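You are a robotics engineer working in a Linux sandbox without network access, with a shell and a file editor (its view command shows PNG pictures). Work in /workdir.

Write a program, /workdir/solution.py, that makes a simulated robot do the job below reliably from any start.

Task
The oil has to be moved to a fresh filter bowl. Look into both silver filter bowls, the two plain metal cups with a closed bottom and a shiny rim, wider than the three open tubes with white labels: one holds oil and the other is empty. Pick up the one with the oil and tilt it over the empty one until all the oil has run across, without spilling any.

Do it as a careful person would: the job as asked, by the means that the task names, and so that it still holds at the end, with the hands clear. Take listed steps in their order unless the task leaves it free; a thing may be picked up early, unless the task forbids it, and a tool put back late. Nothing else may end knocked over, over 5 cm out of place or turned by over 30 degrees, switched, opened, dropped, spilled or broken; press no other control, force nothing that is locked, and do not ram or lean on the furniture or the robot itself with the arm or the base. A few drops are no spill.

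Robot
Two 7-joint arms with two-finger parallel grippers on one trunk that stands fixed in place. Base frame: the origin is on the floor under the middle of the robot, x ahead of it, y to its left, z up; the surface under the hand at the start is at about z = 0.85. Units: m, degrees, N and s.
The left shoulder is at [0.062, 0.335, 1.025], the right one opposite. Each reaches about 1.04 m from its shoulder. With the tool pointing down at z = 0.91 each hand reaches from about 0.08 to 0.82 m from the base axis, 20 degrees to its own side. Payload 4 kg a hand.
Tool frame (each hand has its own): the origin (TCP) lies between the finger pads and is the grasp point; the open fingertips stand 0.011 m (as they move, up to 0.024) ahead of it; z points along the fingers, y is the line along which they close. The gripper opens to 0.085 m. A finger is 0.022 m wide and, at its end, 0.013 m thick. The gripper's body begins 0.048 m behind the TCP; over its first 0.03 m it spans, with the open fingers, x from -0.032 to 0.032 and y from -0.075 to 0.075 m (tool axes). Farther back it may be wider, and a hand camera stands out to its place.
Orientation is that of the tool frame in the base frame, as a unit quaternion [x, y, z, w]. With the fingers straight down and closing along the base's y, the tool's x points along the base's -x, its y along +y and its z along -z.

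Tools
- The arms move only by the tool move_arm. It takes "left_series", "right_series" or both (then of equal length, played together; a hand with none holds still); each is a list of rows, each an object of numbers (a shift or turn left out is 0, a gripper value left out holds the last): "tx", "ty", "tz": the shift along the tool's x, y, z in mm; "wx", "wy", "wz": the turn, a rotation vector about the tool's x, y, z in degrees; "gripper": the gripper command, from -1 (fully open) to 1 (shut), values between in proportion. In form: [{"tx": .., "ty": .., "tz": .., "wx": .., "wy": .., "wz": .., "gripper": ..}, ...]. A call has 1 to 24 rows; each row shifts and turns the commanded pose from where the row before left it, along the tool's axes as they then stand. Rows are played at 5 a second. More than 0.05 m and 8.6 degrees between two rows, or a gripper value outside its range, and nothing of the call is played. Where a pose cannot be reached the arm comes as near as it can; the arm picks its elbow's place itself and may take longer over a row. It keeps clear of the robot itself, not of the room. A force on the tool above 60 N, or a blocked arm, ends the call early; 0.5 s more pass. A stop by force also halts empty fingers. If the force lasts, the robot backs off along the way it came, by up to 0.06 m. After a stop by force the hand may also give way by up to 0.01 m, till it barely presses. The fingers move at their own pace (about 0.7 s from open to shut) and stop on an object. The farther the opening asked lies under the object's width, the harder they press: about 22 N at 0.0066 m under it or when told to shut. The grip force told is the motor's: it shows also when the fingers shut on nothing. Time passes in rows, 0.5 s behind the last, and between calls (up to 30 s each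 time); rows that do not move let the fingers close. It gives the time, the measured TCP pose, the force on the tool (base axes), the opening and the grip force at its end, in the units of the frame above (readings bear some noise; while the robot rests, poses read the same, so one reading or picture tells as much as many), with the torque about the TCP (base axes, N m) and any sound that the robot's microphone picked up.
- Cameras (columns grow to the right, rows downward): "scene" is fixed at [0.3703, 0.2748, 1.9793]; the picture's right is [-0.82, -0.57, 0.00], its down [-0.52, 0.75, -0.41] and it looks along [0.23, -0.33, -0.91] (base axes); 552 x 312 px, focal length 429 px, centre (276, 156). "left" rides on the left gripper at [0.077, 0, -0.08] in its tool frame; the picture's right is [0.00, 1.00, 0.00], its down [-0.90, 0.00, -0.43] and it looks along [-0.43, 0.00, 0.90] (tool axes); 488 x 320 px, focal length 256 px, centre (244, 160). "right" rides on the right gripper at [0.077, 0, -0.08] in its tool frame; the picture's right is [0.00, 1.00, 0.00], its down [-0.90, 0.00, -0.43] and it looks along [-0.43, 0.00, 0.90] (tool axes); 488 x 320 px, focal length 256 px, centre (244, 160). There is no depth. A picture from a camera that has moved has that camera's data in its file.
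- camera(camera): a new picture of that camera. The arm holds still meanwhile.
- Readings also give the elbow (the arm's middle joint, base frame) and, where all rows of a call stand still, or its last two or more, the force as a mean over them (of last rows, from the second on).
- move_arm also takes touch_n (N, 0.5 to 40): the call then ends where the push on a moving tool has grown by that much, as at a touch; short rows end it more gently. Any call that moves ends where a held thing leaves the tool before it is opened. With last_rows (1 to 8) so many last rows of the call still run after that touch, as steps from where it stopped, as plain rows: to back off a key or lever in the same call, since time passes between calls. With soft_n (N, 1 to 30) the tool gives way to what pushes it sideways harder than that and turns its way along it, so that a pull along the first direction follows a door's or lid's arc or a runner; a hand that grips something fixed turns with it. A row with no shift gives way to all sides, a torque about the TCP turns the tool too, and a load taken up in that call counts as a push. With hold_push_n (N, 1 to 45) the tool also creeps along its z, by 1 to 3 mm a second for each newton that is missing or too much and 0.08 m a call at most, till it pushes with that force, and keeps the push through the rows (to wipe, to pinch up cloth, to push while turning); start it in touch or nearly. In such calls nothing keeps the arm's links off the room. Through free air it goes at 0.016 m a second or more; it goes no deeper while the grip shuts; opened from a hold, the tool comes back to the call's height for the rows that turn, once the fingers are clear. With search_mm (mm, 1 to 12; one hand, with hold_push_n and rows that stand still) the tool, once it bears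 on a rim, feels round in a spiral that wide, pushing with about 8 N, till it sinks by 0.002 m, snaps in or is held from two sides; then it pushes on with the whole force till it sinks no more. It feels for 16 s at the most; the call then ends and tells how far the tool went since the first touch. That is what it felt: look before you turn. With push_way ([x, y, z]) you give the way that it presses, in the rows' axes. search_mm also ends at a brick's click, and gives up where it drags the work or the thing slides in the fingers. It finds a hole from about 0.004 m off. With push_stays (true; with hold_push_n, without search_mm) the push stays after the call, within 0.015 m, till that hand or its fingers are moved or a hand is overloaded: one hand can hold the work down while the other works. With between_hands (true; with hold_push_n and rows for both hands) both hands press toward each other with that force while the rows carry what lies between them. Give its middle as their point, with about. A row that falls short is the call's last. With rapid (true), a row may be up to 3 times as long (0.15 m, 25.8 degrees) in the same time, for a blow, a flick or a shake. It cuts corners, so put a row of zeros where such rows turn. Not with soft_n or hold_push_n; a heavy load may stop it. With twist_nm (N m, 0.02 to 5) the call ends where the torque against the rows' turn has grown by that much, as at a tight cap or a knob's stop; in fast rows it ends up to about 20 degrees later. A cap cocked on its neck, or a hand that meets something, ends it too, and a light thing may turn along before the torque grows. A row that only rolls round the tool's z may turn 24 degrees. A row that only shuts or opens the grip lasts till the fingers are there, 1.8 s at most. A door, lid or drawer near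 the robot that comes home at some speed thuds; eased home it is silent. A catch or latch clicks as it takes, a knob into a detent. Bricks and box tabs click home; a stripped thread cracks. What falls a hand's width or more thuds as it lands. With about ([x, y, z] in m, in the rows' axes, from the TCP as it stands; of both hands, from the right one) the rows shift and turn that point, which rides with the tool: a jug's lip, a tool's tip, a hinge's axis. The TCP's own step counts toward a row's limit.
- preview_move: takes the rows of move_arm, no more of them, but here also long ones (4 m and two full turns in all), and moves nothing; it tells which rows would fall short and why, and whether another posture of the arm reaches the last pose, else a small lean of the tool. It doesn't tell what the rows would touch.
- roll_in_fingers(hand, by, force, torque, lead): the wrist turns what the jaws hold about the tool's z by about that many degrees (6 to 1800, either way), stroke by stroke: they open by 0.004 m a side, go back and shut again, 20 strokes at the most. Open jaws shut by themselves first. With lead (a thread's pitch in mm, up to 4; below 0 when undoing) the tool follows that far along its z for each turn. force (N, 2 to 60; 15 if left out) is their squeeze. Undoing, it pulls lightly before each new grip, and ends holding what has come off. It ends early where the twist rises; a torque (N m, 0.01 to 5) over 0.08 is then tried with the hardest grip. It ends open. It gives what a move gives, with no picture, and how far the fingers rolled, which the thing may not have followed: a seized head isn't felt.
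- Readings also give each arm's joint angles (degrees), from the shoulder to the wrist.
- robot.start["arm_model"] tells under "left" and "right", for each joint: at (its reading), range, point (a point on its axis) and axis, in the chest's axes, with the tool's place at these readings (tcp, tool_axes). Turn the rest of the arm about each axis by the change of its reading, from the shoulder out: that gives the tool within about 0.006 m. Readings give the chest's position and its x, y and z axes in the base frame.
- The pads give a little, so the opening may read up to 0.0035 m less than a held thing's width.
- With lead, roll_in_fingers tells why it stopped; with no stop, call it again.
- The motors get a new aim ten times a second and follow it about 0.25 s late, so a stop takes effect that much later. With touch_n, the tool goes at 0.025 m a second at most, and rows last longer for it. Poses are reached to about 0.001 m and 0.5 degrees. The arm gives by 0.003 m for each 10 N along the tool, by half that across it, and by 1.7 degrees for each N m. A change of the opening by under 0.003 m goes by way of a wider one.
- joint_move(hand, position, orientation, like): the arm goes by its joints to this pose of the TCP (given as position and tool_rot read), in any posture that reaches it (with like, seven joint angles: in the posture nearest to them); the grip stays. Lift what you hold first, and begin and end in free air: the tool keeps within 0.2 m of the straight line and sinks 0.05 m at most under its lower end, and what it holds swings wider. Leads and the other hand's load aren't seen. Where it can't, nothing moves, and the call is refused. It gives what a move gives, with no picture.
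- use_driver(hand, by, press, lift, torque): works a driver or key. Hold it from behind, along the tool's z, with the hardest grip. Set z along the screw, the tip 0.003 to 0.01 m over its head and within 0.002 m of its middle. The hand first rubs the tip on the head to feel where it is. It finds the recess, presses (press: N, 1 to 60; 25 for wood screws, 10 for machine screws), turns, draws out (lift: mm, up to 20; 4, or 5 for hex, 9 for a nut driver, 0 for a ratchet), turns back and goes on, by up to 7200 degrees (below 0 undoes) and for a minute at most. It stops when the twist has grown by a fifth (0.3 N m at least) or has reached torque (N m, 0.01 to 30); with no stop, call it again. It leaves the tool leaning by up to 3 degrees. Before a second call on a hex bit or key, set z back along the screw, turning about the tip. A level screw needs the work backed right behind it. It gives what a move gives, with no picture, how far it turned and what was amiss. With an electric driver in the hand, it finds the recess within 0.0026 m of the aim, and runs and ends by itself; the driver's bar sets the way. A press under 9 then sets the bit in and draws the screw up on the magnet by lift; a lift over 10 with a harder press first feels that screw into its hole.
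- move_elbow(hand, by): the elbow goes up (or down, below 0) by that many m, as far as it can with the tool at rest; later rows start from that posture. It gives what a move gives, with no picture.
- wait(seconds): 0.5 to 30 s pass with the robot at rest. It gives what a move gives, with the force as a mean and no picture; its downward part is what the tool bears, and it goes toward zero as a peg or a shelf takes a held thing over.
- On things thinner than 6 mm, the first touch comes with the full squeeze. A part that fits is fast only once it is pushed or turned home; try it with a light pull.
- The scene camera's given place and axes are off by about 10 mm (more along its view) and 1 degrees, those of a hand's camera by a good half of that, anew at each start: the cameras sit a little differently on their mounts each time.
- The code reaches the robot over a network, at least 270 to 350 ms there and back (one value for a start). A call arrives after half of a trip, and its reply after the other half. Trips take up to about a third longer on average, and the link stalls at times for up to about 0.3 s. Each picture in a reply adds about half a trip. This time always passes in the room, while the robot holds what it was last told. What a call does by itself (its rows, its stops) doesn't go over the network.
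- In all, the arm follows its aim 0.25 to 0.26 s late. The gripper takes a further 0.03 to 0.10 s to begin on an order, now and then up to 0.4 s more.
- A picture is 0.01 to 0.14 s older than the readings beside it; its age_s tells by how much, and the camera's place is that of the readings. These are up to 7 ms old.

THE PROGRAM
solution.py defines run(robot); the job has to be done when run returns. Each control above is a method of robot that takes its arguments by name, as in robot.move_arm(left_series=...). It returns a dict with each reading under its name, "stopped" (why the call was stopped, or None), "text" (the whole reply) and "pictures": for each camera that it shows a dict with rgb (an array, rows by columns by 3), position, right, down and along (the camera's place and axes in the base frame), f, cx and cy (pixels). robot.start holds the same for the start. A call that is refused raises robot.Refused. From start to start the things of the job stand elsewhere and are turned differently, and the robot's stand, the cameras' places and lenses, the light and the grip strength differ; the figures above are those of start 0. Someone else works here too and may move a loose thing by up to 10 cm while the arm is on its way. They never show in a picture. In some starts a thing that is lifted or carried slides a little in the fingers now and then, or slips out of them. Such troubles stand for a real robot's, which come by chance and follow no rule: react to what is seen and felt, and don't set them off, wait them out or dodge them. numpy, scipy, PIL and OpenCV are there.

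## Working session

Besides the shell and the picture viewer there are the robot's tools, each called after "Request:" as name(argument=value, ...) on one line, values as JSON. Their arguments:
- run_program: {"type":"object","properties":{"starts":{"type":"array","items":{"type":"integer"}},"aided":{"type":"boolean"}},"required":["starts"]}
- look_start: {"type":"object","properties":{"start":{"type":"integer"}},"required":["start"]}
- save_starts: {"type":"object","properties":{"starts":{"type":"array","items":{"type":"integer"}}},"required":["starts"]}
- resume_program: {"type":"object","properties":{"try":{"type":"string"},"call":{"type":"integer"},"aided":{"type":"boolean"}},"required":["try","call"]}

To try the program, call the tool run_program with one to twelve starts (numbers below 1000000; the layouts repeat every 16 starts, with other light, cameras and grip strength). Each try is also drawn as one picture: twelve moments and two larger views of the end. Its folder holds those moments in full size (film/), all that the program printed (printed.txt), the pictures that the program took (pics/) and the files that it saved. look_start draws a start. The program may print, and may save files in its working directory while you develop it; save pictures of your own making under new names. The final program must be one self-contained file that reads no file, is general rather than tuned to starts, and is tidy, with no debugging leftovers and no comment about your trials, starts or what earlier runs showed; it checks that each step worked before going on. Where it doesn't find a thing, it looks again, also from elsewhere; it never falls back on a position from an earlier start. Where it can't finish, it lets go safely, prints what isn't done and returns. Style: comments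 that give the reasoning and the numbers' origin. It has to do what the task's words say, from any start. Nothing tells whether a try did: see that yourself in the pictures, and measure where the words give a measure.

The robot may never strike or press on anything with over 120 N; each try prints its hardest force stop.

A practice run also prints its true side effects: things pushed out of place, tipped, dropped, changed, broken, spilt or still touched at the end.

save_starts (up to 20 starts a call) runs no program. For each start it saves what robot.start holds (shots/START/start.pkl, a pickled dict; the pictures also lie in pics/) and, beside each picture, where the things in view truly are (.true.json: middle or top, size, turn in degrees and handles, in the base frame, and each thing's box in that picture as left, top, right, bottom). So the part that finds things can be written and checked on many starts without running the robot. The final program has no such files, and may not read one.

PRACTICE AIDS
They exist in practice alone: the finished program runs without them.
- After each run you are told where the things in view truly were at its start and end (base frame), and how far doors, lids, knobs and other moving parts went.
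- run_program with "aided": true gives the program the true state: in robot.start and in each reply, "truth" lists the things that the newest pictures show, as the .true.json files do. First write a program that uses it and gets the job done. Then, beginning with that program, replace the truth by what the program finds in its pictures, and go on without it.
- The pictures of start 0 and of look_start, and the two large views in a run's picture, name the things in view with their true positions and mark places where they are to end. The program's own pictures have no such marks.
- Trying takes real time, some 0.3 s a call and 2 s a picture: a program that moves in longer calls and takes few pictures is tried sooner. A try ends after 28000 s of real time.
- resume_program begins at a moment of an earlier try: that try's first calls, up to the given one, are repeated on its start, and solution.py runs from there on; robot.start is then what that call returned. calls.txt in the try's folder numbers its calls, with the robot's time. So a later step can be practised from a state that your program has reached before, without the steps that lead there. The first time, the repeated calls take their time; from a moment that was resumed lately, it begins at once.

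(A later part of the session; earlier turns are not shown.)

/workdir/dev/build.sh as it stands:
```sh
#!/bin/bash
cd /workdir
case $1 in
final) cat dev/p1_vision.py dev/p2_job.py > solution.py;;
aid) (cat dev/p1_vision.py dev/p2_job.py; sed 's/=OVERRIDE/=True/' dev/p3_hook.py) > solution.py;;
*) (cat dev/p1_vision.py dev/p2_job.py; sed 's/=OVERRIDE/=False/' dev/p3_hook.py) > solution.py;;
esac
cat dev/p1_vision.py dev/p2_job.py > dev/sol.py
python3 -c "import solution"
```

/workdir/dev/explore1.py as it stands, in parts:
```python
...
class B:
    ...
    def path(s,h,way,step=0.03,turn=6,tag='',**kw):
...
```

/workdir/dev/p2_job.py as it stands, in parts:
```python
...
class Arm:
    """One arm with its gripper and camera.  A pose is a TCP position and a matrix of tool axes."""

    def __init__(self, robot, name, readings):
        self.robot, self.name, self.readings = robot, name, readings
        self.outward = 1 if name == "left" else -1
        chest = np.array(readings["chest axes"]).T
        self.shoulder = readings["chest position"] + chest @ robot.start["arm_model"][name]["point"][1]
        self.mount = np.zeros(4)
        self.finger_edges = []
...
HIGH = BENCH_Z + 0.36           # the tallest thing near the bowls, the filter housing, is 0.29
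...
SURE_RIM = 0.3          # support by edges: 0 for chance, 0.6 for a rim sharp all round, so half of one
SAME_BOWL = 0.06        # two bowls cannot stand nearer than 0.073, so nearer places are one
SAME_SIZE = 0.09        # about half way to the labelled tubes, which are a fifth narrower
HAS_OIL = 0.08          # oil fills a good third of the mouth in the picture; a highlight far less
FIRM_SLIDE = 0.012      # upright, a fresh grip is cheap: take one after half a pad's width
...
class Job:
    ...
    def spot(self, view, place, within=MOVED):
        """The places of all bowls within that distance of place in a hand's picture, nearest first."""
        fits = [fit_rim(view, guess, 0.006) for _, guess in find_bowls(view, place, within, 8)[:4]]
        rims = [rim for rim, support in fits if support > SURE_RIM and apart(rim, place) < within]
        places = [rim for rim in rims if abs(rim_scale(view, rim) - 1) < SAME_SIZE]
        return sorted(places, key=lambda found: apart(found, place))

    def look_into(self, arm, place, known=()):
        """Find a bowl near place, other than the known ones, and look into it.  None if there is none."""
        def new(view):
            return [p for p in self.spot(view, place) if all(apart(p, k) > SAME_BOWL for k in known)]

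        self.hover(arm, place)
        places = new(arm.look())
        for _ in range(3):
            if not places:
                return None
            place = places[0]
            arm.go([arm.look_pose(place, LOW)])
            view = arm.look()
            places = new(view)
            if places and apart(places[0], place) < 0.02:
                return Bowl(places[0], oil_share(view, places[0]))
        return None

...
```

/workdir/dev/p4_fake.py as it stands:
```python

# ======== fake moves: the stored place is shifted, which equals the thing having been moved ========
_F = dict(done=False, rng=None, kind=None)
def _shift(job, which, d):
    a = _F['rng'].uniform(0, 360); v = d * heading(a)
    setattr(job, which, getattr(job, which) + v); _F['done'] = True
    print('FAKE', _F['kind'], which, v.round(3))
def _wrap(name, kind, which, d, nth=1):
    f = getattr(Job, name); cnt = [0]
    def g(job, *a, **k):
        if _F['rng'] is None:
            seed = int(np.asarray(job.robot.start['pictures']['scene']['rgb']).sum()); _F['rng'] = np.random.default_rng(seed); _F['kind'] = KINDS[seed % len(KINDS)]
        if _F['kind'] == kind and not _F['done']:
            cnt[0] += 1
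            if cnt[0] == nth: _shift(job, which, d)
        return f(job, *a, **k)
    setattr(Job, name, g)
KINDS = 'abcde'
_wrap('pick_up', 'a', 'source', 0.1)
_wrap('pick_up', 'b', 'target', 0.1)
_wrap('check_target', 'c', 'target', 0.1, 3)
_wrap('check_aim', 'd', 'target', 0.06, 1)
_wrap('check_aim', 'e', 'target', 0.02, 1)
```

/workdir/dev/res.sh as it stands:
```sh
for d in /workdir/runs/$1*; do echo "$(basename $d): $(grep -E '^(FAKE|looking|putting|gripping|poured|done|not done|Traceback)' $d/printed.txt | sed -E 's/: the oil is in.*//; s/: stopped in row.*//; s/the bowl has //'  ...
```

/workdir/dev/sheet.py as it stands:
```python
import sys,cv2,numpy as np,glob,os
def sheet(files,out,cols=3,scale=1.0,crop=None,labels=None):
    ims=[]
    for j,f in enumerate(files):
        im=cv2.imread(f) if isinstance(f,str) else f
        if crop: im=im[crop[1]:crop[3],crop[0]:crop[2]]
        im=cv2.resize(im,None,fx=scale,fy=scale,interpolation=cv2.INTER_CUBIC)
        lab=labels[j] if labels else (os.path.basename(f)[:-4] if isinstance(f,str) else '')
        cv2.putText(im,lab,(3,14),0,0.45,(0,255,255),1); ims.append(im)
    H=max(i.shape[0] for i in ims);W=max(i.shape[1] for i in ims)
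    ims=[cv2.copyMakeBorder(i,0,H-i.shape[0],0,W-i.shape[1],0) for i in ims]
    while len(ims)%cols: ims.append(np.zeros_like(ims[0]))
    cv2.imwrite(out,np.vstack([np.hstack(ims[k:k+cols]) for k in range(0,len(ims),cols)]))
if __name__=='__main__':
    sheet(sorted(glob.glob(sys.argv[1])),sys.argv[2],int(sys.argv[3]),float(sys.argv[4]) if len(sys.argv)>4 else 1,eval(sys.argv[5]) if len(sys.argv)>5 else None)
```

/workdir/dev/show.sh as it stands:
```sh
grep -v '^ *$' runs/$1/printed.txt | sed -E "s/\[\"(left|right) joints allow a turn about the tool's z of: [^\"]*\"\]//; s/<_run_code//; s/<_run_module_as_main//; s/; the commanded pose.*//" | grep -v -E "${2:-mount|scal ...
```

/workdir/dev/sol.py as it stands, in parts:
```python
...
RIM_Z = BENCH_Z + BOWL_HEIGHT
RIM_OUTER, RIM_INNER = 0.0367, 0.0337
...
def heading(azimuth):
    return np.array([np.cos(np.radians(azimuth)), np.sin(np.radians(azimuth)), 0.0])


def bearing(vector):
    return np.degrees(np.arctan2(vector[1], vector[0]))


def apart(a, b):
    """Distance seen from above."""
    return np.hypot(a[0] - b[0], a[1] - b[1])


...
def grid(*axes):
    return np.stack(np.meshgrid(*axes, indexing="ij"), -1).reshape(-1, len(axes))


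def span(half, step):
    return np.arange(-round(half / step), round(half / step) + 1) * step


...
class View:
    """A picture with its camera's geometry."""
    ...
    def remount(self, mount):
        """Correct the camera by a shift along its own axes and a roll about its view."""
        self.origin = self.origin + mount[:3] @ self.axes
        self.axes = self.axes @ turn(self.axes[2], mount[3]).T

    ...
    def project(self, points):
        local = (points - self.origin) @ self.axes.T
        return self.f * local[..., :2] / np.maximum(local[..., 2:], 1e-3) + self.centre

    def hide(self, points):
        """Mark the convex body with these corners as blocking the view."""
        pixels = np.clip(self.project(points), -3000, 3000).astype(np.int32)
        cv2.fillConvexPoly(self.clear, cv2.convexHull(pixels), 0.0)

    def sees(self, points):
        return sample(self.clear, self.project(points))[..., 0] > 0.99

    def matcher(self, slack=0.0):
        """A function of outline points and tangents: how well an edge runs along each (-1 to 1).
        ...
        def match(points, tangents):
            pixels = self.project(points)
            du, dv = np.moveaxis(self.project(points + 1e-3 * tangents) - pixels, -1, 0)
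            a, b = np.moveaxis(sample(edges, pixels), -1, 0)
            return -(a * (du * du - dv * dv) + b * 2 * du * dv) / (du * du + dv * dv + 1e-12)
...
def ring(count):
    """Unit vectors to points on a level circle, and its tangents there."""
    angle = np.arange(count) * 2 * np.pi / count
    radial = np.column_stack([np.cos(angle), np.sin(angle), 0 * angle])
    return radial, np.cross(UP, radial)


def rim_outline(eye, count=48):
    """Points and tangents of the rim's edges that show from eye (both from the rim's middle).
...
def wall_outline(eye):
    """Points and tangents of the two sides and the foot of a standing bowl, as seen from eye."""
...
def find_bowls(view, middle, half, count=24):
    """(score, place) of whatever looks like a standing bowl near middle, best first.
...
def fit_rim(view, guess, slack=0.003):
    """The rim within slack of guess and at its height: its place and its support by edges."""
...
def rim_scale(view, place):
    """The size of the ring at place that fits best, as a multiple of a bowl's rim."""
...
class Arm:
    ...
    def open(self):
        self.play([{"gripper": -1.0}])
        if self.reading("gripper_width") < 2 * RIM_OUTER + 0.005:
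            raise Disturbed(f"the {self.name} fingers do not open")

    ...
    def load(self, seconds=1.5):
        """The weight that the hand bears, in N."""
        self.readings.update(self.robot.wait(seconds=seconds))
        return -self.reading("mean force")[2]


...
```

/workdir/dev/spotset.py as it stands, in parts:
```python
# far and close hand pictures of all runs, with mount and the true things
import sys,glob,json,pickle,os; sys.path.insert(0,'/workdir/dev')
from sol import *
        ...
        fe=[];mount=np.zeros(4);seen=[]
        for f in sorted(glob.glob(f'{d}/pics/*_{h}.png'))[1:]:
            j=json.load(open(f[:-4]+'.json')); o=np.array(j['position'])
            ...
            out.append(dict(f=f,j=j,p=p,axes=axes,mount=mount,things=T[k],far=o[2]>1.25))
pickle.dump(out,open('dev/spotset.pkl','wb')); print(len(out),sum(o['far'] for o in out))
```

```bash
cd /workdir && cat > dev/spoteval.py <<'E'
import sys,pickle; sys.path.insert(0,'/workdir/dev')
from sol import *
D=pickle.load(open('dev/spotset.pkl','rb'))[int(sys.argv[1])::2]
def mk(d,blur):
    im=cv2.imread(d['f'])[...,::-1].copy()
    if blur: im=cv2.GaussianBlur(im,(0,0),blur)
    v=View(dict(d['j'],rgb=im)); v.remount(d['mount']); half=0.0427
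    for side in (-1, 1):
        for width, length in ((0.016, (-0.03, 0.018)), (0.04, (-0.06, -0.02))):
            v.hide(d['p'] + grid([-0.014, 0.014], side * np.array([half - 0.001, half + width]), length) @ d['axes'].T)
    return v
SC=np.arange(0.70,1.25,0.02); SH=grid(span(0.008,0.001),span(0.008,0.001),[0.0])[:,None]
out=[]
for d in D:
    for blur in (0,0.9):
        v=mk(d,blur); match=v.matcher()
        for name,c in d['things']:
            pl=np.append(c[:2],RIM_Z)
            if not v.sees(pl+RIM_OUTER*ring(12)[0]).all() or apart(pl,d['p'])>0.36: continue
            cand=[(s,g) for s,g in find_bowls(v,pl,0.03,4) if apart(g,pl)<0.03]
            if not cand: out.append(dict(f=d['f'],name=name,blur=blur,far=d['far'],miss=True,dist=apart(pl,d['p']))); continue
            sc,g=cand[0]; p,s=fit_rim(v,g,0.006)
            pts,tg=rim_outline(v.origin-p); sh=v.sees(p+pts)
            R=np.array([match(p+SH+k*pts[sh],tg[sh]).mean(-1) for k in SC])
            wp,wt=wall_outline(v.origin-p)
            if len(wp): W=np.array([(match(p+SH+wp*[k,k,1],wt)*v.sees(p+wp)) for k in SC]); Ws,Wf=W[...,:20].mean(-1),W[...,20:].mean(-1)
            else: Ws=Wf=0*R
            out.append(dict(f=d['f'],name=name,blur=blur,far=d['far'],miss=False,sc=sc,s=s,err=apart(p,pl),dist=apart(pl,d['p']),R=R.astype(np.float16),Ws=Ws.astype(np.float16),Wf=Wf.astype(np.float16)))
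pickle.dump(out,open(f'/tmp/se{sys.argv[1]}.pkl','wb')); print(len(out))
E
export OMP_NUM_THREADS=1; (python3 dev/spoteval.py 0 & python3 dev/spoteval.py 1; wait)
cat > dev/spotsum.py <<'E'
import pickle,numpy as np
O=sum([pickle.load(open(f'/tmp/se{p}.pkl','rb')) for p in (0,1)],[]); SC=np.arange(0.70,1.25,0.02)
for name in('filter bowl','metal sleeve'):
  for far in(True,False):
    for blur in(0,0.9):
        A=[o for o in O if o['name']==name and o['far']==far and o['blur']==blur and (name!='filter bowl' or o['dist']<(0.24 if far else 0.12))]; B=[o for o in A if not o['miss']]
        if not B: continue
        s=np.array([o['s'] for o in B]); print(name,'far' if far else 'low',blur,'n',len(A),'miss',len(A)-len(B),'support',np.percentile(s,[0,1,5,50,95,100]).round(2),'score',np.percentile([o['sc'] for o in B],[0,1,5,50,95,100]).round(2))
        B=[o for o in B if o['s']>0.25]
        if not B: continue
        for ws,wf in((0,0),(0.5,0),(1,0),(0.5,0.25),(1,0.5)):
            k=np.array([SC[(o['R'].astype(float)+ws*o['Ws']+wf*o['Wf']).max(1).argmax()] for o in B])
            print('    w',ws,wf,'n',len(B),np.percentile(k,[0,1,5,50,95,99,100]).round(2),'pass',(abs(k-1)<0.09).mean().round(3))
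E
python3 dev/spotsum.py
```

```text
814
850
filter bowl far 0 n 347 miss 1 support [0.1  0.35 0.4  0.47 0.54 0.6 ] score [0.25 0.65 0.73 0.88 1.02 1.18]
    w 0 0 n 345 [0.74 0.92 0.92 0.96 1.02 1.02 1.02] pass 0.991
    w 0.5 0 n 345 [0.74 0.92 0.92 0.98 1.02 1.02 1.04] pass 0.997
    w 1 0 n 345 [0.74 0.9  0.92 0.98 1.02 1.04 1.12] pass 0.983
    w 0.5 0.25 n 345 [0.74 0.9  0.92 1.   1.02 1.04 1.04] pass 0.983
    w 1 0.5 n 345 [0.74 0.9  0.92 1.   1.02 1.04 1.12] pass 0.974
filter bowl far 0.9 n 347 miss 2 support [0.26 0.3  0.34 0.42 0.48 0.55] score [0.5  0.57 0.63 0.78 0.91 1.11]
    w 0 0 n 345 [0.7  0.82 0.92 0.96 1.02 1.02 1.04] pass 0.962
    w 0.5 0 n 345 [0.7  0.9  0.92 0.96 1.02 1.02 1.04] pass 0.977
    w 1 0 n 345 [0.7  0.88 0.92 0.96 1.02 1.06 1.12] pass 0.948
    w 0.5 0.25 n 345 [0.7  0.82 0.9  0.98 1.02 1.04 1.04] pass 0.907
    w 1 0.5 n 345 [0.7  0.84 0.9  1.   1.04 1.07 1.14] pass 0.901
filter bowl low 0 n 340 miss 2 support [0.44 0.45 0.48 0.53 0.56 0.6 ] score [0.71 0.77 0.8  0.93 1.02 1.08]
    w 0 0 n 338 [0.96 0.97 0.98 1.   1.02 1.02 1.02] pass 1.0
    w 0.5 0 n 338 [0.94 0.94 0.94 1.   1.02 1.02 1.02] pass 1.0
    w 1 0 n 338 [0.9  0.9  0.92 1.   1.02 1.02 1.02] pass 0.982
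    w 0.5 0.25 n 338 [0.92 0.94 0.96 1.   1.02 1.02 1.02] pass 1.0
    w 1 0.5 n 338 [0.92 0.94 0.94 1.   1.02 1.02 1.02] pass 1.0
filter bowl low 0.9 n 340 miss 2 support [0.41 0.42 0.43 0.48 0.51 0.54] score [0.65 0.69 0.73 0.85 0.95 1.  ]
    w 0 0 n 338 [0.96 0.96 0.98 1.   1.02 1.02 1.02] pass 1.0
    w 0.5 0 n 338 [0.92 0.92 0.94 1.   1.02 1.02 1.02] pass 1.0
    w 1 0 n 338 [0.9  0.9  0.92 1.   1.02 1.02 1.04] pass 0.985
    w 0.5 0.25 n 338 [0.92 0.93 0.94 1.   1.02 1.02 1.02] pass 1.0
    w 1 0.5 n 338 [0.9  0.92 0.94 0.98 1.02 1.02 1.1 ] pass 0.991
metal sleeve far 0 n 85 miss 0 support [0.15 0.15 0.16 0.24 0.29 0.31] score [0.28 0.29 0.3  0.39 0.45 0.48]
    w 0 0 n 31 [0.72 0.72 0.72 0.74 0.79 0.8  0.8 ] pass 0.0
    w 0.5 0 n 31 [0.72 0.73 0.74 0.82 0.88 0.88 0.88] pass 0.0
    w 1 0 n 31 [0.74 0.76 0.82 0.86 0.88 0.88 0.88] pass 0.0
    w 0.5 0.25 n 31 [0.72 0.72 0.73 0.84 0.88 0.88 0.88] pass 0.0
    w 1 0.5 n 31 [0.8  0.81 0.84 0.86 0.88 0.88 0.88] pass 0.0
metal sleeve far 0.9 n 85 miss 0 support [0.14 0.14 0.17 0.24 0.28 0.29] score [0.28 0.28 0.28 0.39 0.44 0.46]
    w 0 0 n 29 [0.72 0.72 0.72 0.74 0.82 0.82 0.82] pass 0.0
    w 0.5 0 n 29 [0.72 0.72 0.72 0.82 0.84 0.84 0.84] pass 0.0
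    w 1 0 n 29 [0.82 0.82 0.82 0.84 0.86 0.87 0.88] pass 0.0
    w 0.5 0.25 n 29 [0.72 0.74 0.79 0.82 0.87 0.88 0.88] pass 0.0
    w 1 0.5 n 29 [0.82 0.82 0.82 0.84 0.88 0.88 0.88] pass 0.0
metal sleeve low 0 n 3 miss 0 support [0.21 0.21 0.21 0.22 0.22 0.22] score [0.33 0.33 0.33 0.35 0.38 0.38]
metal sleeve low 0.9 n 3 miss 0 support [0.21 0.21 0.21 0.21 0.21 0.21] score [0.31 0.31 0.31 0.35 0.37 0.37]
```

```bash
cd /workdir && cat > dev/spotfalse.py <<'E'
import sys,pickle; sys.path.insert(0,'/workdir/dev')
from sol import *
D=pickle.load(open('dev/spotset.pkl','rb'))[int(sys.argv[1])::2]
src=open('dev/spoteval.py').read(); exec(src[src.index('def mk'):src.index('SC=')])
out=[]
for d in D:
    if not d['far']: continue
    v=mk(d,0); mid=v.origin+v.axes[2]*(RIM_Z-v.origin[2])/v.axes[2][2]
    for sc,g in find_bowls(v,mid,0.3,12)[:6]:
        if any(n=='filter bowl' and apart(c,g)<0.03 for n,c in d['things']): continue
        p,s=fit_rim(v,g,0.006)
        if s>0.26: out.append((d['f'],sc,s,rim_scale(v,p),p,v.project(p),min(apart(c,g) for n,c in d['things'] if n!='filter bowl')))
pickle.dump(out,open(f'/tmp/sf{sys.argv[1]}.pkl','wb'))
E
export OMP_NUM_THREADS=1; (python3 dev/spotfalse.py 0 & python3 dev/spotfalse.py 1; wait)
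cat > /tmp/v.py <<'E'
import pickle,numpy as np,cv2,sys; sys.path.insert(0,'/workdir/dev')
from sheet import sheet
F=sorted(sum([pickle.load(open(f'/tmp/sf{p}.pkl','rb')) for p in (0,1)],[]),key=lambda f:-f[1]); print(len(F))
ims=[];lab=[]
for f in F[:60]:
    im=cv2.copyMakeBorder(cv2.imread(f[0]),60,60,60,60,0); u=(f[5]+60).astype(int)
    ims.append(im[u[1]-50:u[1]+50,u[0]-60:u[0]+60]); lab.append(f'{f[1]:.2f} {f[2]:.2f} {f[3]:.2f}')
sheet(ims,'/tmp/a.png',10,1.4,labels=lab)
O=sum([pickle.load(open(f'/tmp/se{p}.pkl','rb')) for p in (0,1)],[]); SC=np.arange(0.70,1.25,0.02)
for o in O:
    if o['name']=='filter bowl' and o['far'] and o['dist']<0.24:
        if o['miss']: print('miss',o['f'],o['blur']); continue
        k=SC[2:][o['R'][2:].astype(float).max(1).argmax()]
        if o['s']<0.32 or abs(k-1)>0.09: print(o['f'][5:],o['blur'],round(o['sc'],2),round(o['s'],2),round(k,2),round(o['err']*1000))
E
python3 /tmp/v.py
```

```text
582
miss runs/012_start23/pics/090_left.png 0
miss runs/012_start23/pics/090_left.png 0.9
012_start4/pics/122_right.png 0 0.25 0.1 1.0 15
miss runs/012_start4/pics/122_right.png 0.9
013_start23/pics/014_right.png 0.9 0.72 0.32 0.96 5
013_start4/pics/128_right.png 0 0.79 0.43 0.74 4
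013_start4/pics/128_right.png 0.9 0.73 0.41 0.74 6
014_start50/pics/020_right.png 0.9 0.78 0.41 0.86 4
016_start126/pics/009_left.png 0.9 0.63 0.35 0.8 5
018_start3214/pics/075_left.png 0.9 0.58 0.3 0.9 5
018_start777774/pics/009_left.png 0.9 0.59 0.3 0.8 2
012_start30/pics/021_right.png 0.9 0.7 0.39 0.84 5
012_start32/pics/108_left.png 0.9 0.64 0.37 0.88 5
013_start23/pics/102_left.png 0 0.81 0.41 0.9 7
013_start23/pics/102_left.png 0.9 0.71 0.36 0.9 7
013_start39/pics/014_right.png 0.9 0.67 0.3 0.96 0
013_start46/pics/113_left.png 0.9 0.56 0.31 0.92 4
016_start126/pics/105_left.png 0.9 0.54 0.29 0.92 7
017_start3205/pics/091_left.png 0.9 0.56 0.31 0.9 7
018_start3214/pics/009_left.png 0.9 0.62 0.32 0.82 3
018_start3214/pics/014_right.png 0.9 0.68 0.36 0.84 4
018_start3214/pics/021_right.png 0.9 0.63 0.34 0.84 4
018_start777774/pics/177_left.png 0 0.57 0.33 0.82 5
018_start777774/pics/177_left.png 0.9 0.5 0.26 0.82 5
```

View /tmp/a.png

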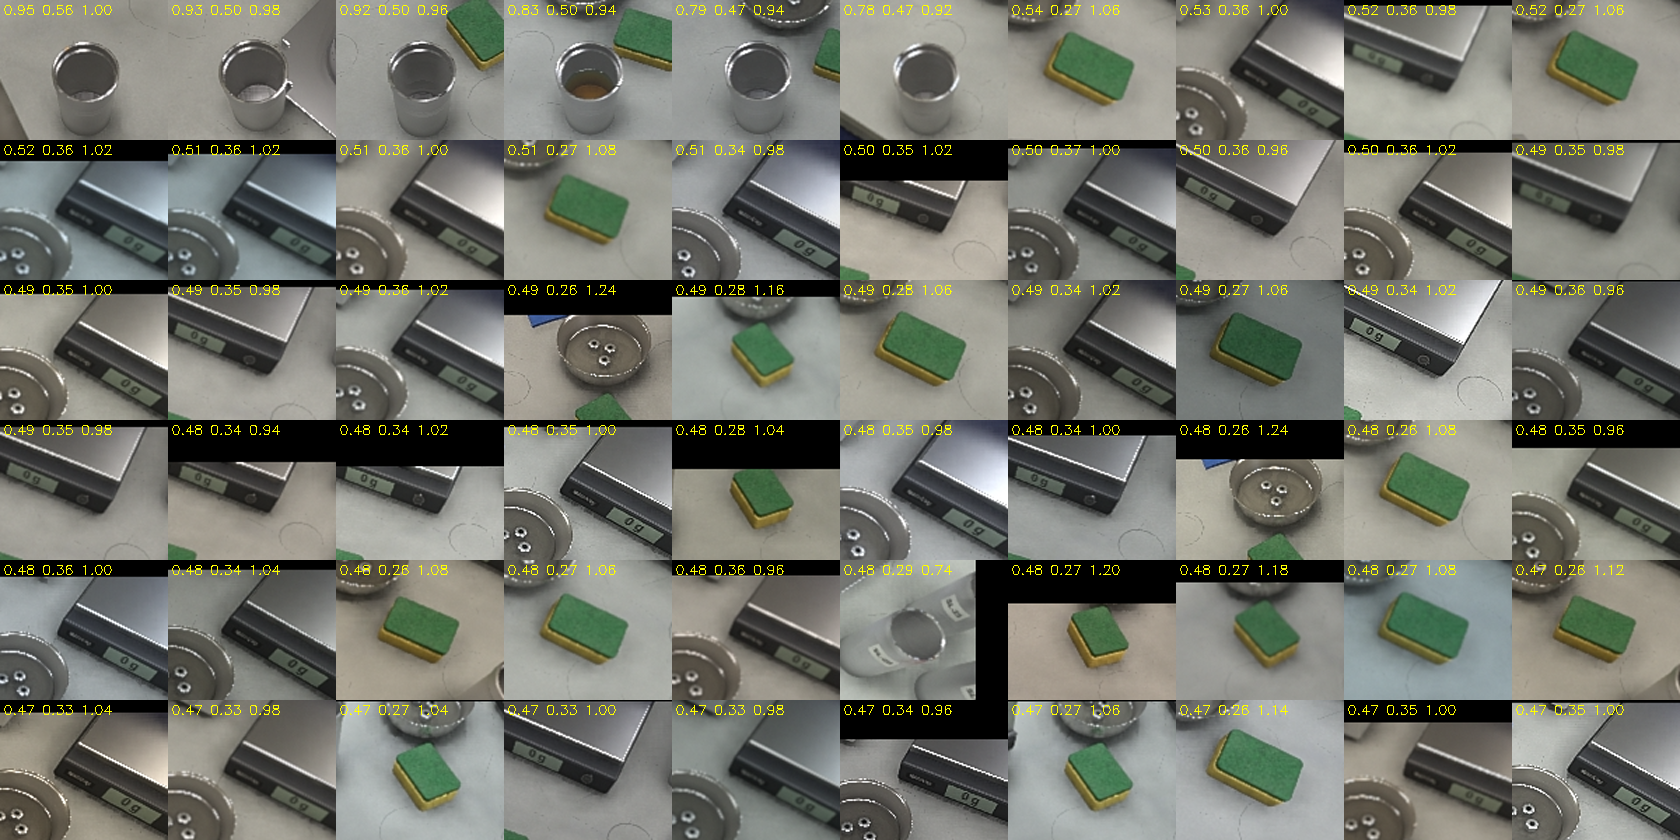

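```bash
cd /workdir && python3 - <<'E'
def edit(path, pairs):
    s=open(path).read()
    for a,b in pairs:
        assert s.count(a)==1,(s.count(a),a)
        s=s.replace(a,b)
    open(path,'w').write(s)
edit('dev/p2_job.py',[
('''        """The places of all bowls within that distance of place in a hand's picture, nearest first."""
        fits = [fit_rim(view, guess, 0.006) for _, guess in find_bowls(view, place, within, 8)[:4]]
        rims = [rim for rim, support in fits if support > SURE_RIM and apart(rim, place) < within]
        places = [rim for rim in rims if abs(rim_scale(view, rim) - 1) < SAME_SIZE]
        return sorted(places, key=lambda found: apart(found, place))
''','''        """The places of all bowls within that distance of place in a hand's picture, the clearest first."""
        guesses = [guess for score, guess in find_bowls(view, place, within, 8) if score > SURE_BOWL]
        fits = [fit_rim(view, guess, 0.006) for guess in guesses]
        return [rim for rim, support in fits if support > SURE_RIM and apart(rim, place) < within]
'''),
('''            places = new(view)
''','''            # Only from this near do the rim's edges show apart, so that its size can be told.
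            places = [p for p in new(view) if abs(rim_scale(view, p) - 1) < SAME_SIZE]
'''),
('''SAME_BOWL = 0.06 ''','''SURE_BOWL = 0.5         # likewise half of what find_bowls gives a sharp rim on a sharp wall
SAME_BOWL = 0.06 '''),
])
E
bash dev/build.sh final
cat > dev/spotall.py <<'E'
# the new spot on every far or close hand picture of the unaided runs
import sys,glob,json,pickle; sys.path.insert(0,'/workdir/dev')
from sol import *
S=pickle.load(open('dev/spotset.pkl','rb')); M=np.array([[0,1,0],[-0.9026,0,-0.4305],[-0.4305,0,0.9026]])
info={(s['f'].split('/')[1],s['f'].split('_')[-1][:-4]):s for s in S}
src=open('dev/spoteval.py').read(); exec(src[src.index('def mk'):src.index('SC=')])
rng=np.random.default_rng(0); n=0; sc=[]
for d in sorted(glob.glob('runs/01[5-8]*'))[int(sys.argv[1])::2]:
    for h in('left','right'):
        s=info[d[5:],h]; B=sorted([c for k,c in s['things'] if k=='filter bowl'],key=lambda c:c[1])
        for f in sorted(glob.glob(f'{d}/pics/*_{h}.png'))[1:]:
            j=json.load(open(f[:-4]+'.json')); o=np.array(j['position'])
            if o[2]<1.14 or j['along'][2]>-0.9: continue
            axes=np.array([j['right'],j['down'],j['along']]).T@M; p=o-axes@[0.077,0,-0.08]
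            v=mk(dict(f=f,j=j,p=p,axes=axes,mount=s['mount']),0)
            aim=p+(0.19 if o[2]>1.25 else 0.07)*heading(bearing(axes[:,2])); b=np.append(min(B,key=lambda c:apart(c,aim))[:2],RIM_Z)
            r=Job.spot(None,v,b+rng.normal(0,0.004,3)*[1,1,0]); n+=1
            sc.append(max([x for x,g in find_bowls(v,b,0.02,3)],default=0))
            if len(r)!=1 or apart(r[0],b)>0.008: print(f,[((x-b)[:2]*1000).round().tolist() for x in r],round(sc[-1],2),flush=True)
print(n,np.percentile(sc,[0,1,5,50]).round(2))
E
export OMP_NUM_THREADS=1; (python3 dev/spotall.py 0 & python3 dev/spotall.py 1; wait)
```

```text
runs/015_start117/pics/025_left.png [[-0.0, 1.0], [106.0, -30.0]] 0.88
runs/015_start118/pics/023_left.png [[1.0, -0.0], [109.0, -61.0]] 0.88
runs/015_start121/pics/011_left.png [[0.0, -1.0], [66.0, -97.0]] 0.9
runs/015_start118/pics/100_left.png [[1.0, 1.0], [111.0, -63.0]] 0.87
runs/015_start121/pics/022_left.png [[0.0, -1.0], [66.0, -98.0]] 0.9
runs/015_start121/pics/105_left.png [[-0.0, -1.0], [67.0, -98.0]] 0.91
runs/016_start126/pics/011_left.png [[-1.0, 3.0], [78.0, -50.0]] 0.81
runs/016_start126/pics/022_left.png [[-1.0, 2.0], [77.0, -52.0]] 0.84
runs/016_start126/pics/107_left.png [[-1.0, 4.0], [77.0, -51.0]] 0.84
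runs/016_start70001/pics/086_left.png [[8.0, -4.0]] 0.78
runs/017_start3206/pics/012_left.png [[2.0, -1.0], [106.0, -61.0]] 0.92
runs/017_start3206/pics/026_left.png [[2.0, -1.0], [107.0, -60.0]] 0.93
runs/017_start3206/pics/100_left.png [[2.0, -2.0], [107.0, -62.0]] 0.91
runs/017_start3210/pics/098_left.png [[-5.0, 7.0]] 0.86
runs/018_start333333/pics/025_left.png [[-1.0, -1.0], [104.0, -29.0]] 0.86
runs/018_start333333/pics/094_left.png [[-0.0, -3.0], [104.0, -30.0]] 0.88
runs/018_start3215/pics/080_left.png [[2.0, -8.0]] 0.8
runs/018_start3215/pics/082_left.png [[4.0, -8.0]] 0.77
runs/018_start3215/pics/087_left.png [[4.0, -8.0]] 0.77
372 [0.57 0.64 0.72 0.89]
382 [0.66 0.72 0.77 0.91]
```

```bash
cd /workdir && cat > dev/spotfalse2.py <<'E'
import sys,pickle; sys.path.insert(0,'/workdir/dev')
from sol import *
D=pickle.load(open('dev/spotset.pkl','rb'))[int(sys.argv[1])::2]
src=open('dev/spoteval.py').read(); exec(src[src.index('def mk'):src.index('SC=')])
out=[]
for d in D:
    if d['far']: continue
    v=mk(d,0); mid=v.origin+v.axes[2]*(RIM_Z-v.origin[2])/v.axes[2][2]
    for sc,g in find_bowls(v,mid,0.2,12)[:6]:
        if any(n=='filter bowl' and apart(c,g)<0.03 for n,c in d['things']): continue
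        p,s=fit_rim(v,g,0.006)
        if sc>0.45: out.append((d['f'],sc,s,rim_scale(v,p),p,v.project(p)))
pickle.dump(out,open(f'/tmp/sf{sys.argv[1]}.pkl','wb'))
E
export OMP_NUM_THREADS=1; (python3 dev/spotfalse2.py 0 & python3 dev/spotfalse2.py 1; wait)
cat > /tmp/v.py <<'E'
import pickle,numpy as np,cv2,sys; sys.path.insert(0,'/workdir/dev')
from sheet import sheet
F=sorted(sum([pickle.load(open(f'/tmp/sf{p}.pkl','rb')) for p in (0,1)],[]),key=lambda f:-f[1]); print(len(F))
ims=[];lab=[]
for f in F[:50]:
    im=cv2.copyMakeBorder(cv2.imread(f[0]),120,120,120,120,0); u=(f[5]+120).astype(int)
    ims.append(im[u[1]-70:u[1]+70,u[0]-80:u[0]+80]); lab.append(f'{f[1]:.2f} {f[2]:.2f} {f[3]:.2f}')
sheet(ims,'/tmp/a.png',10,1.05,labels=lab)
E
python3 /tmp/v.py
```

```text
156
```

View /tmp/a.png

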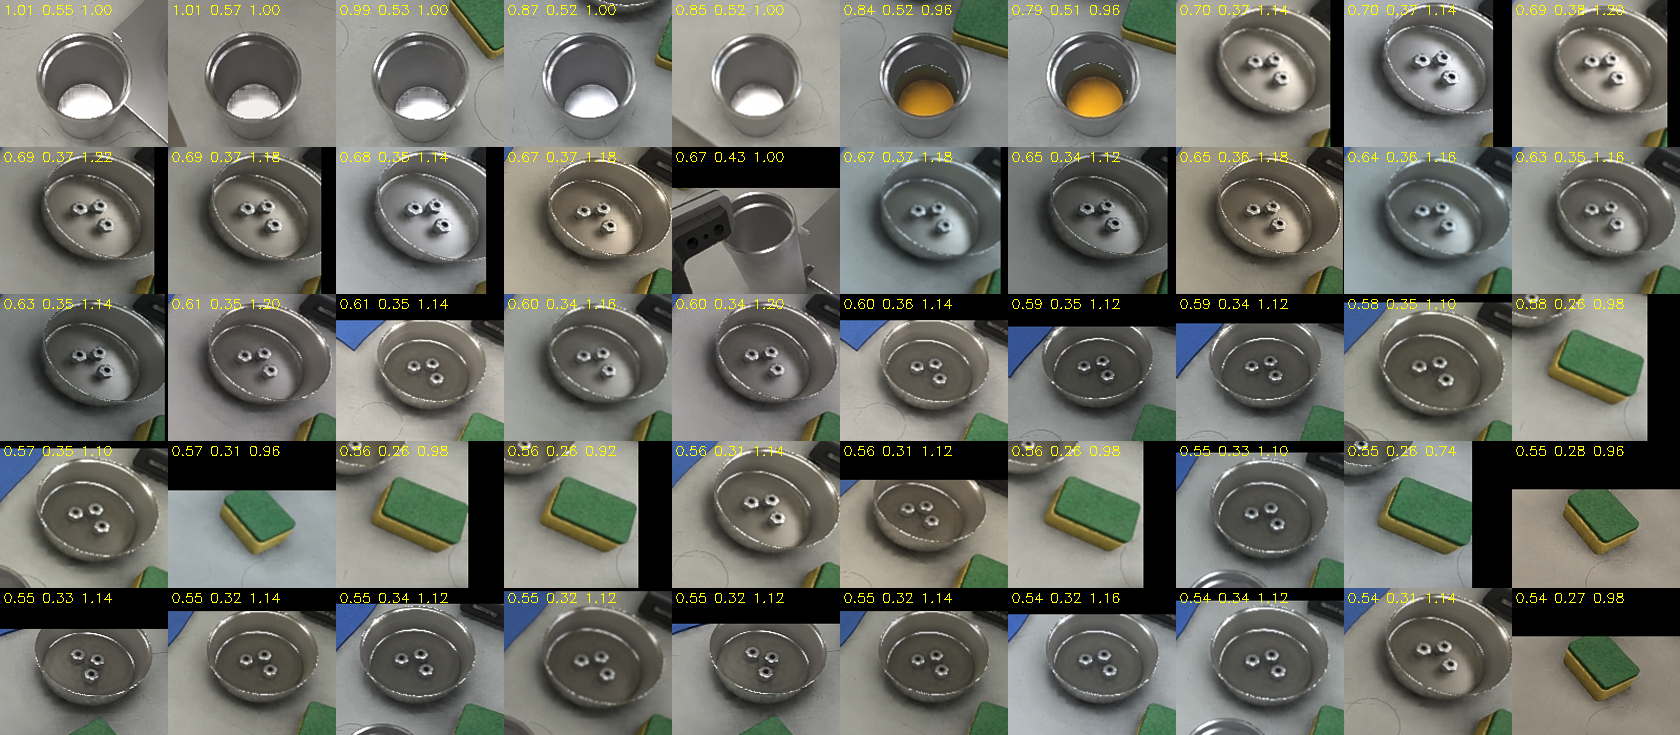

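```bash
cd /workdir && python3 - <<'E'
def edit(path, pairs):
    s=open(path).read()
    for a,b in pairs:
        assert s.count(a)==1,(s.count(a),a)
        s=s.replace(a,b)
    open(path,'w').write(s)
edit('dev/p2_job.py',[
('''        """The places of all bowls within that distance of place in a hand's picture, the clearest first."""
        guesses = [guess for score, guess in find_bowls(view, place, within, 8) if score > SURE_BOWL]
        fits = [fit_rim(view, guess, 0.006) for guess in guesses]
        return [rim for rim, support in fits if support > SURE_RIM and apart(rim, place) < within]
''','''        """The places of all bowls within that distance of place in a hand's picture, the clearest first.

        Only in a close look do the rim's edges show apart, so only there is its size tested.
        """
        close = view.origin[2] < HIGH
        least = SURE_CLOSE if close else SURE_FAR
        guesses = [guess for score, guess in find_bowls(view, place, within, 8) if score > least]
        fits = [fit_rim(view, guess, 0.006) for guess in guesses]
        rims = [rim for rim, support in fits if support > SURE_RIM and apart(rim, place) < within]
        return [rim for rim in rims if not close or abs(rim_scale(view, rim) - 1) < SAME_SIZE]
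'''),
('''            # Only from this near do the rim's edges show apart, so that its size can be told.
            places = [p for p in new(view) if abs(rim_scale(view, p) - 1) < SAME_SIZE]
''','''            places = new(view)
'''),
('''SURE_BOWL = 0.5         # likewise half of what find_bowls gives a sharp rim on a sharp wall
''','''SURE_FAR = 0.5          # likewise half of what find_bowls gives a sharp rim on a sharp wall
SURE_CLOSE = 0.6        # more from near by, where blur matters less
'''),
('''SAME_SIZE = 0.09        # about half way to the labelled tubes, which are a fifth narrower
''','''SAME_SIZE = 0.07        # the labelled tubes are a fifth narrower; the low parts dish looks a tenth wider
'''),
])
E
bash dev/build.sh final; awk 'length>118{print FILENAME": "FNR": "length}' solution.py; cp solution.py dev/final_v3.py
export OMP_NUM_THREADS=1; (python3 dev/spotall.py 0 & python3 dev/spotall.py 1; wait)
```

```text
runs/016_start70001/pics/086_left.png [[8.0, -4.0]] 0.78
runs/017_start3210/pics/098_left.png [[-5.0, 7.0]] 0.86
runs/018_start3215/pics/080_left.png [[2.0, -8.0]] 0.8
runs/018_start3215/pics/082_left.png [[4.0, -8.0]] 0.77
runs/018_start3215/pics/087_left.png [[4.0, -8.0]] 0.77
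382 [0.66 0.72 0.77 0.91]
372 [0.57 0.64 0.72 0.89]
```

```bash
cd /workdir && bash dev/build.sh dev; cat dev/p4_fake.py >> solution.py; python3 -c "import solution"
```

```text
(no output)
```

Request:
run_program(starts=[3214,777774,53,54,57,43,41,42], aided=true)

```text
start 3214: the program ran to its end; ended at 235 s after 94 calls; force stops 0; side effects: none; picture: runs/019_start3214/film.png
truly, at the start (base frame, m): filter bowl middle [0.996, 0.057, 0.91], turned -44.0 degrees; filter bowl middle [0.564, -0.192, 0.91], turned 155.0 degrees
truly, at the end (base frame, m): filter bowl middle [0.997, 0.055, 0.91], turned -42.0 degrees; filter bowl middle [0.564, -0.192, 0.91], turned 155.0 degrees; sponge middle [1.013, -0.104, 0.866]; metal sleeve middle [0.64, -0.477, 0.905], turned -123.0 degrees
truly, parts that move: tare key slides from 0 (shut) to 2 (open) mm: -0 at the start, -0 to -0 on the way, -0 at the end; ultrasonic bath power button slides from 0 (shut) to 2 (open) mm: -0 at the start, -0 to -0 on the way, -0 at the end; ultrasonic bath timer knob turns from 0 (shut) to 270 (open) degrees: 0 at the start, 0 to 0 on the way, 0 at the end

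start 777774: the program ran to its end; ended at 413 s after 170 calls; force stops 0; side effects: none; picture: runs/019_start777774/film.png
truly, at the start (base frame, m): filter bowl middle [0.996, 0.057, 0.91], turned -44.0 degrees; filter bowl middle [0.564, -0.192, 0.91], turned 155.0 degrees
truly, at the end (base frame, m): filter bowl middle [0.996, 0.058, 0.91], turned -42.0 degrees; filter bowl middle [0.564, -0.192, 0.91], turned 155.0 degrees; metal sleeve middle [0.64, -0.477, 0.905], turned -123.0 degrees; sponge middle [1.013, -0.104, 0.866]
truly, parts that move: tare key slides from 0 (shut) to 2 (open) mm: -0 at the start, -0 to -0 on the way, -0 at the end; ultrasonic bath power button slides from 0 (shut) to 2 (open) mm: -0 at the start, -0 to -0 on the way, -0 at the end; ultrasonic bath timer knob turns from 0 (shut) to 270 (open) degrees: 0 at the start, 0 to 0 on the way, 0 at the end

start 53: the program ran to its end; ended at 192 s after 74 calls; force stops 0; side effects: none; picture: runs/019_start53/film.png
truly, at the start (base frame, m): filter bowl middle [0.924, 0.091, 0.91], turned -133.0 degrees; filter bowl middle [0.775, 0.0, 0.91], turned 26.0 degrees
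truly, at the end (base frame, m): filter bowl middle [0.925, 0.091, 0.91], turned -138.0 degrees; filter bowl middle [0.775, 0.0, 0.91], turned 26.0 degrees; sponge middle [0.977, -0.029, 0.866]; metal sleeve middle [0.583, -0.548, 0.905], turned -133.0 degrees; scouring pad middle [0.453, -0.601, 0.855]; nut middle [1.098, 0.019, 0.868], turned -95.0 degrees; metal sleeve middle [0.605, -0.442, 0.905], turned -123.0 degrees; nut middle [1.125, 0.046, 0.868], turned -135.0 degrees; steel parts dish middle [1.118, 0.028, 0.871], turned -135.0 degrees; nut middle [1.126, 0.019, 0.868], turned -115.0 degrees
truly, parts that move: tare key slides from 0 (shut) to 2 (open) mm: -0 at the start, -0 to -0 on the way, -0 at the end; ultrasonic bath power button slides from 0 (shut) to 2 (open) mm: -0 at the start, -0 to -0 on the way, -0 at the end

start 54: the program ran to its end; ended at 194 s after 78 calls; force stops 0; side effects: none; picture: runs/019_start54/film.png
truly, at the start (base frame, m): filter bowl middle [0.924, 0.098, 0.91], turned 1.0 degrees; filter bowl middle [0.688, 0.006, 0.91], turned 104.0 degrees
truly, at the end (base frame, m): filter bowl middle [0.927, 0.1, 0.91], turned 1.0 degrees; filter bowl middle [0.688, 0.006, 0.91], turned 104.0 degrees; sponge middle [0.977, -0.07, 0.866]; nut middle [1.098, -0.022, 0.868], turned -95.0 degrees; nut middle [1.125, 0.005, 0.868], turned -135.0 degrees
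truly, parts that move: tare key slides from 0 (shut) to 2 (open) mm: -0 at the start, -0 to -0 on the way, -0 at the end; ultrasonic bath power button slides from 0 (shut) to 2 (open) mm: -0 at the start, -0 to -0 on the way, -0 at the end

start 57: the program ran to its end; ended at 207 s after 82 calls; force stops 0; side effects: none; picture: runs/019_start57/film.png
truly, at the start (base frame, m): filter bowl middle [0.918, 0.182, 0.91], turned -31.0 degrees; filter bowl middle [0.57, -0.116, 0.91], turned 22.0 degrees
truly, at the end (base frame, m): filter bowl middle [0.92, 0.18, 0.91], turned -36.0 degrees; filter bowl middle [0.57, -0.116, 0.91], turned 22.0 degrees; sponge middle [0.917, -0.04, 0.866]; nut middle [1.039, 0.008, 0.868], turned -95.0 degrees; nut middle [1.066, 0.035, 0.868], turned -135.0 degrees; steel parts dish middle [1.059, 0.016, 0.871], turned -135.0 degrees; nut middle [1.066, 0.007, 0.868], turned -115.0 degrees; filter housing middle [0.757, -0.382, 0.995], turned -131.0 degrees
truly, parts that move: tare key slides from 0 (shut) to 2 (open) mm: -0 at the start, -0 to -0 on the way, -0 at the end

start 43: the program ran to its end; ended at 207 s after 77 calls; force stops 0; side effects: none; picture: runs/019_start43/film.png
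truly, at the start (base frame, m): filter bowl middle [0.951, 0.241, 0.91], turned -146.0 degrees; filter bowl middle [0.668, -0.018, 0.91], turned -39.0 degrees
truly, at the end (base frame, m): filter bowl middle [0.951, 0.242, 0.91], turned -146.0 degrees; filter bowl middle [0.668, -0.018, 0.91], turned -39.0 degrees; filter housing middle [0.721, -0.346, 0.995], turned -131.0 degrees
truly, parts that move: ultrasonic bath power button slides from 0 (shut) to 2 (open) mm: -0 at the start, -0 to -0 on the way, -0 at the end; ultrasonic bath timer knob turns from 0 (shut) to 270 (open) degrees: 0 at the start, 0 to 0 on the way, 0 at the end; tare key slides from 0 (shut) to 2 (open) mm: -0 at the start, -0 to -0 on the way, -0 at the end

start 41: the program ran to its end; ended at 268 s after 111 calls; force stops 0; side effects: none; picture: runs/019_start41/film.png
truly, at the start (base frame, m): filter bowl middle [0.918, 0.182, 0.91], turned -31.0 degrees; filter bowl middle [0.57, -0.116, 0.91], turned 22.0 degrees
truly, at the end (base frame, m): filter bowl middle [0.92, 0.182, 0.91], turned -36.0 degrees; filter bowl middle [0.57, -0.116, 0.91], turned 22.0 degrees; sponge middle [0.917, -0.04, 0.866]; nut middle [1.039, 0.008, 0.868], turned -95.0 degrees; nut middle [1.066, 0.035, 0.868], turned -135.0 degrees; filter housing middle [0.757, -0.382, 0.995], turned -131.0 degrees; steel parts dish middle [1.059, 0.016, 0.871], turned -135.0 degrees; nut middle [1.066, 0.007, 0.868], turned -115.0 degrees
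truly, parts that move: tare key slides from 0 (shut) to 2 (open) mm: -0 at the start, -0 to -0 on the way, -0 at the end

start 42: the program ran to its end; ended at 312 s after 132 calls; force stops 0; side effects: none; picture: runs/019_start42/film.png
truly, at the start (base frame, m): filter bowl middle [0.795, 0.212, 0.91], turned 35.0 degrees; filter bowl middle [0.536, -0.042, 0.91], turned -134.0 degrees
truly, at the end (base frame, m): filter bowl middle [0.796, 0.212, 0.91], turned 34.0 degrees; filter bowl middle [0.536, -0.042, 0.91], turned -134.0 degrees; sponge middle [0.856, 0.021, 0.866]; nut middle [0.977, 0.069, 0.868], turned -95.0 degrees
truly, parts that move: sander trigger turns from 0 (shut) to 6 (open) degrees: -0 at the start, -0 to -0 on the way, -0 at the end; tare key slides from 0 (shut) to 2 (open) mm: -0 at the start, -0 to -0 on the way, -0 at the end
```

```bash
cd /workdir && bash dev/res.sh 019_; bash dev/show.sh 019_start41 | grep -B12 -A3 '^looking' | cut -c1-220; bash dev/build.sh final; cmp solution.py dev/final_v3.py && echo final
```

```text
019_start3214: gripping anew: slid by 0.017 m|FAKE e target [0.005 0.019 0.   ]|poured 1.9 N of oil|done|
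019_start41: gripping anew: slid by 0.024 m|FAKE c target [-0.086 -0.051  0.   ]|poured 1.9 N of oil|gripping anew: slid by 0.030 m|gripping anew: slid by 0.024 m|done|
019_start42: FAKE d target [ 0.039 -0.046  0.   ]|looking again: the bowl to be filled is not under the lip|poured 1.9 N of oil|done|
019_start43: FAKE e target [-0.015 -0.013  0.   ]|poured 1.9 N of oil|done|
019_start53: FAKE c target [ 0.058 -0.082  0.   ]|poured 1.8 N of oil|done|
019_start54: FAKE b target [-0.092 -0.039  0.   ]|poured 1.8 N of oil|done|
019_start57: FAKE b target [-0.024 -0.097  0.   ]|poured 1.7 N of oil|done|
019_start777774: FAKE d target [ 0.022 -0.056  0.   ]|looking again: the bowl to be filled is not under the lip|gripping anew: slid by 0.030 m|gripping anew: slid by 0.013 m|poured 1.7 N of oil|gripping anew: slid by 0.020 m|done|
final
```

```bash
cd /workdir && bash dev/build.sh dev; sed "s/KINDS = 'abcde'/KINDS = 'a'/" dev/p4_fake.py >> solution.py; python3 -c "import solution"
```

```text
(no output)
```

Request:
run_program(starts=[69,70,73,78], aided=true)

```text
start 69: the program ran to its end; ended at 188 s after 74 calls; force stops 0; side effects: none; picture: runs/020_start69/film.png
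truly, at the start (base frame, m): filter bowl middle [0.924, 0.091, 0.91], turned -133.0 degrees; filter bowl middle [0.775, 0.0, 0.91], turned 26.0 degrees
truly, at the end (base frame, m): filter bowl middle [0.925, 0.09, 0.91], turned -133.0 degrees; filter bowl middle [0.775, 0.0, 0.91], turned 26.0 degrees; sponge middle [0.977, -0.029, 0.866]; metal sleeve middle [0.583, -0.548, 0.905], turned -133.0 degrees; scouring pad middle [0.453, -0.601, 0.855]; nut middle [1.098, 0.019, 0.868], turned -95.0 degrees; metal sleeve middle [0.605, -0.442, 0.905], turned -123.0 degrees; nut middle [1.125, 0.046, 0.868], turned -135.0 degrees; steel parts dish middle [1.118, 0.028, 0.871], turned -135.0 degrees; nut middle [1.126, 0.019, 0.868], turned -115.0 degrees
truly, parts that move: tare key slides from 0 (shut) to 2 (open) mm: -0 at the start, -0 to -0 on the way, -0 at the end; ultrasonic bath power button slides from 0 (shut) to 2 (open) mm: -0 at the start, -0 to -0 on the way, -0 at the end

start 70: the program ran to its end; ended at 201 s after 79 calls; force stops 0; side effects: none; picture: runs/020_start70/film.png
truly, at the start (base frame, m): filter bowl middle [0.924, 0.098, 0.91], turned 1.0 degrees; filter bowl middle [0.688, 0.006, 0.91], turned 104.0 degrees
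truly, at the end (base frame, m): filter bowl middle [0.924, 0.098, 0.91], turned 2.0 degrees; filter bowl middle [0.688, 0.006, 0.91], turned 104.0 degrees; sponge middle [0.977, -0.07, 0.866]; metal sleeve middle [0.583, -0.548, 0.905], turned -133.0 degrees; scouring pad middle [0.453, -0.601, 0.855]; metal sleeve middle [0.605, -0.442, 0.905], turned -123.0 degrees; nut middle [1.098, -0.022, 0.868], turned -95.0 degrees
truly, parts that move: tare key slides from 0 (shut) to 2 (open) mm: -0 at the start, -0 to -0 on the way, -0 at the end; ultrasonic bath power button slides from 0 (shut) to 2 (open) mm: -0 at the start, -0 to -0 on the way, -0 at the end

start 73: the program ran to its end; ended at 234 s after 95 calls; force stops 0; side effects: none; picture: runs/020_start73/film.png
truly, at the start (base frame, m): filter bowl middle [0.918, 0.182, 0.91], turned -31.0 degrees; filter bowl middle [0.57, -0.116, 0.91], turned 22.0 degrees
truly, at the end (base frame, m): filter bowl middle [0.917, 0.181, 0.91], turned -31.0 degrees; filter bowl middle [0.57, -0.116, 0.91], turned 22.0 degrees; sponge middle [0.917, -0.04, 0.866]; nut middle [1.039, 0.008, 0.868], turned -95.0 degrees; nut middle [1.066, 0.035, 0.868], turned -135.0 degrees; filter housing middle [0.757, -0.382, 0.995], turned -131.0 degrees; steel parts dish middle [1.059, 0.016, 0.871], turned -135.0 degrees; nut middle [1.066, 0.007, 0.868], turned -115.0 degrees
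truly, parts that move: tare key slides from 0 (shut) to 2 (open) mm: -0 at the start, -0 to -0 on the way, -0 at the end

start 78: the program ran to its end; ended at 213 s after 85 calls; force stops 0; side effects: none; picture: runs/020_start78/film.png
truly, at the start (base frame, m): filter bowl middle [0.996, 0.057, 0.91], turned -44.0 degrees; filter bowl middle [0.564, -0.192, 0.91], turned 155.0 degrees
truly, at the end (base frame, m): filter bowl middle [0.997, 0.058, 0.91], turned -44.0 degrees; filter bowl middle [0.564, -0.192, 0.91], turned 155.0 degrees; metal sleeve middle [0.64, -0.477, 0.905], turned -123.0 degrees; sponge middle [1.013, -0.104, 0.866]
truly, parts that move: tare key slides from 0 (shut) to 2 (open) mm: -0 at the start, -0 to -0 on the way, -0 at the end; ultrasonic bath power button slides from 0 (shut) to 2 (open) mm: -0 at the start, -0 to -0 on the way, -0 at the end; ultrasonic bath timer knob turns from 0 (shut) to 270 (open) degrees: 0 at the start, 0 to 0 on the way, 0 at the end
```

```bash
cd /workdir && bash dev/res.sh 020_; bash dev/build.sh final; cmp solution.py dev/final_v3.py && echo "final build in place"; grep -c -i -E "truth|FAKE|pickle" solution.py
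```

```text
020_start69: FAKE a source [0.038 0.093 0.   ]|poured 2.0 N of oil|done|
020_start70: FAKE a source [0.098 0.021 0.   ]|poured 1.7 N of oil|done|
020_start73: FAKE a source [ 0.067 -0.074  0.   ]|looking again: the oil bowl is not where it was|poured 1.7 N of oil|done|
020_start78: FAKE a source [-0.021 -0.098  0.   ]|poured 1.9 N of oil|done|
final build in place
0
```

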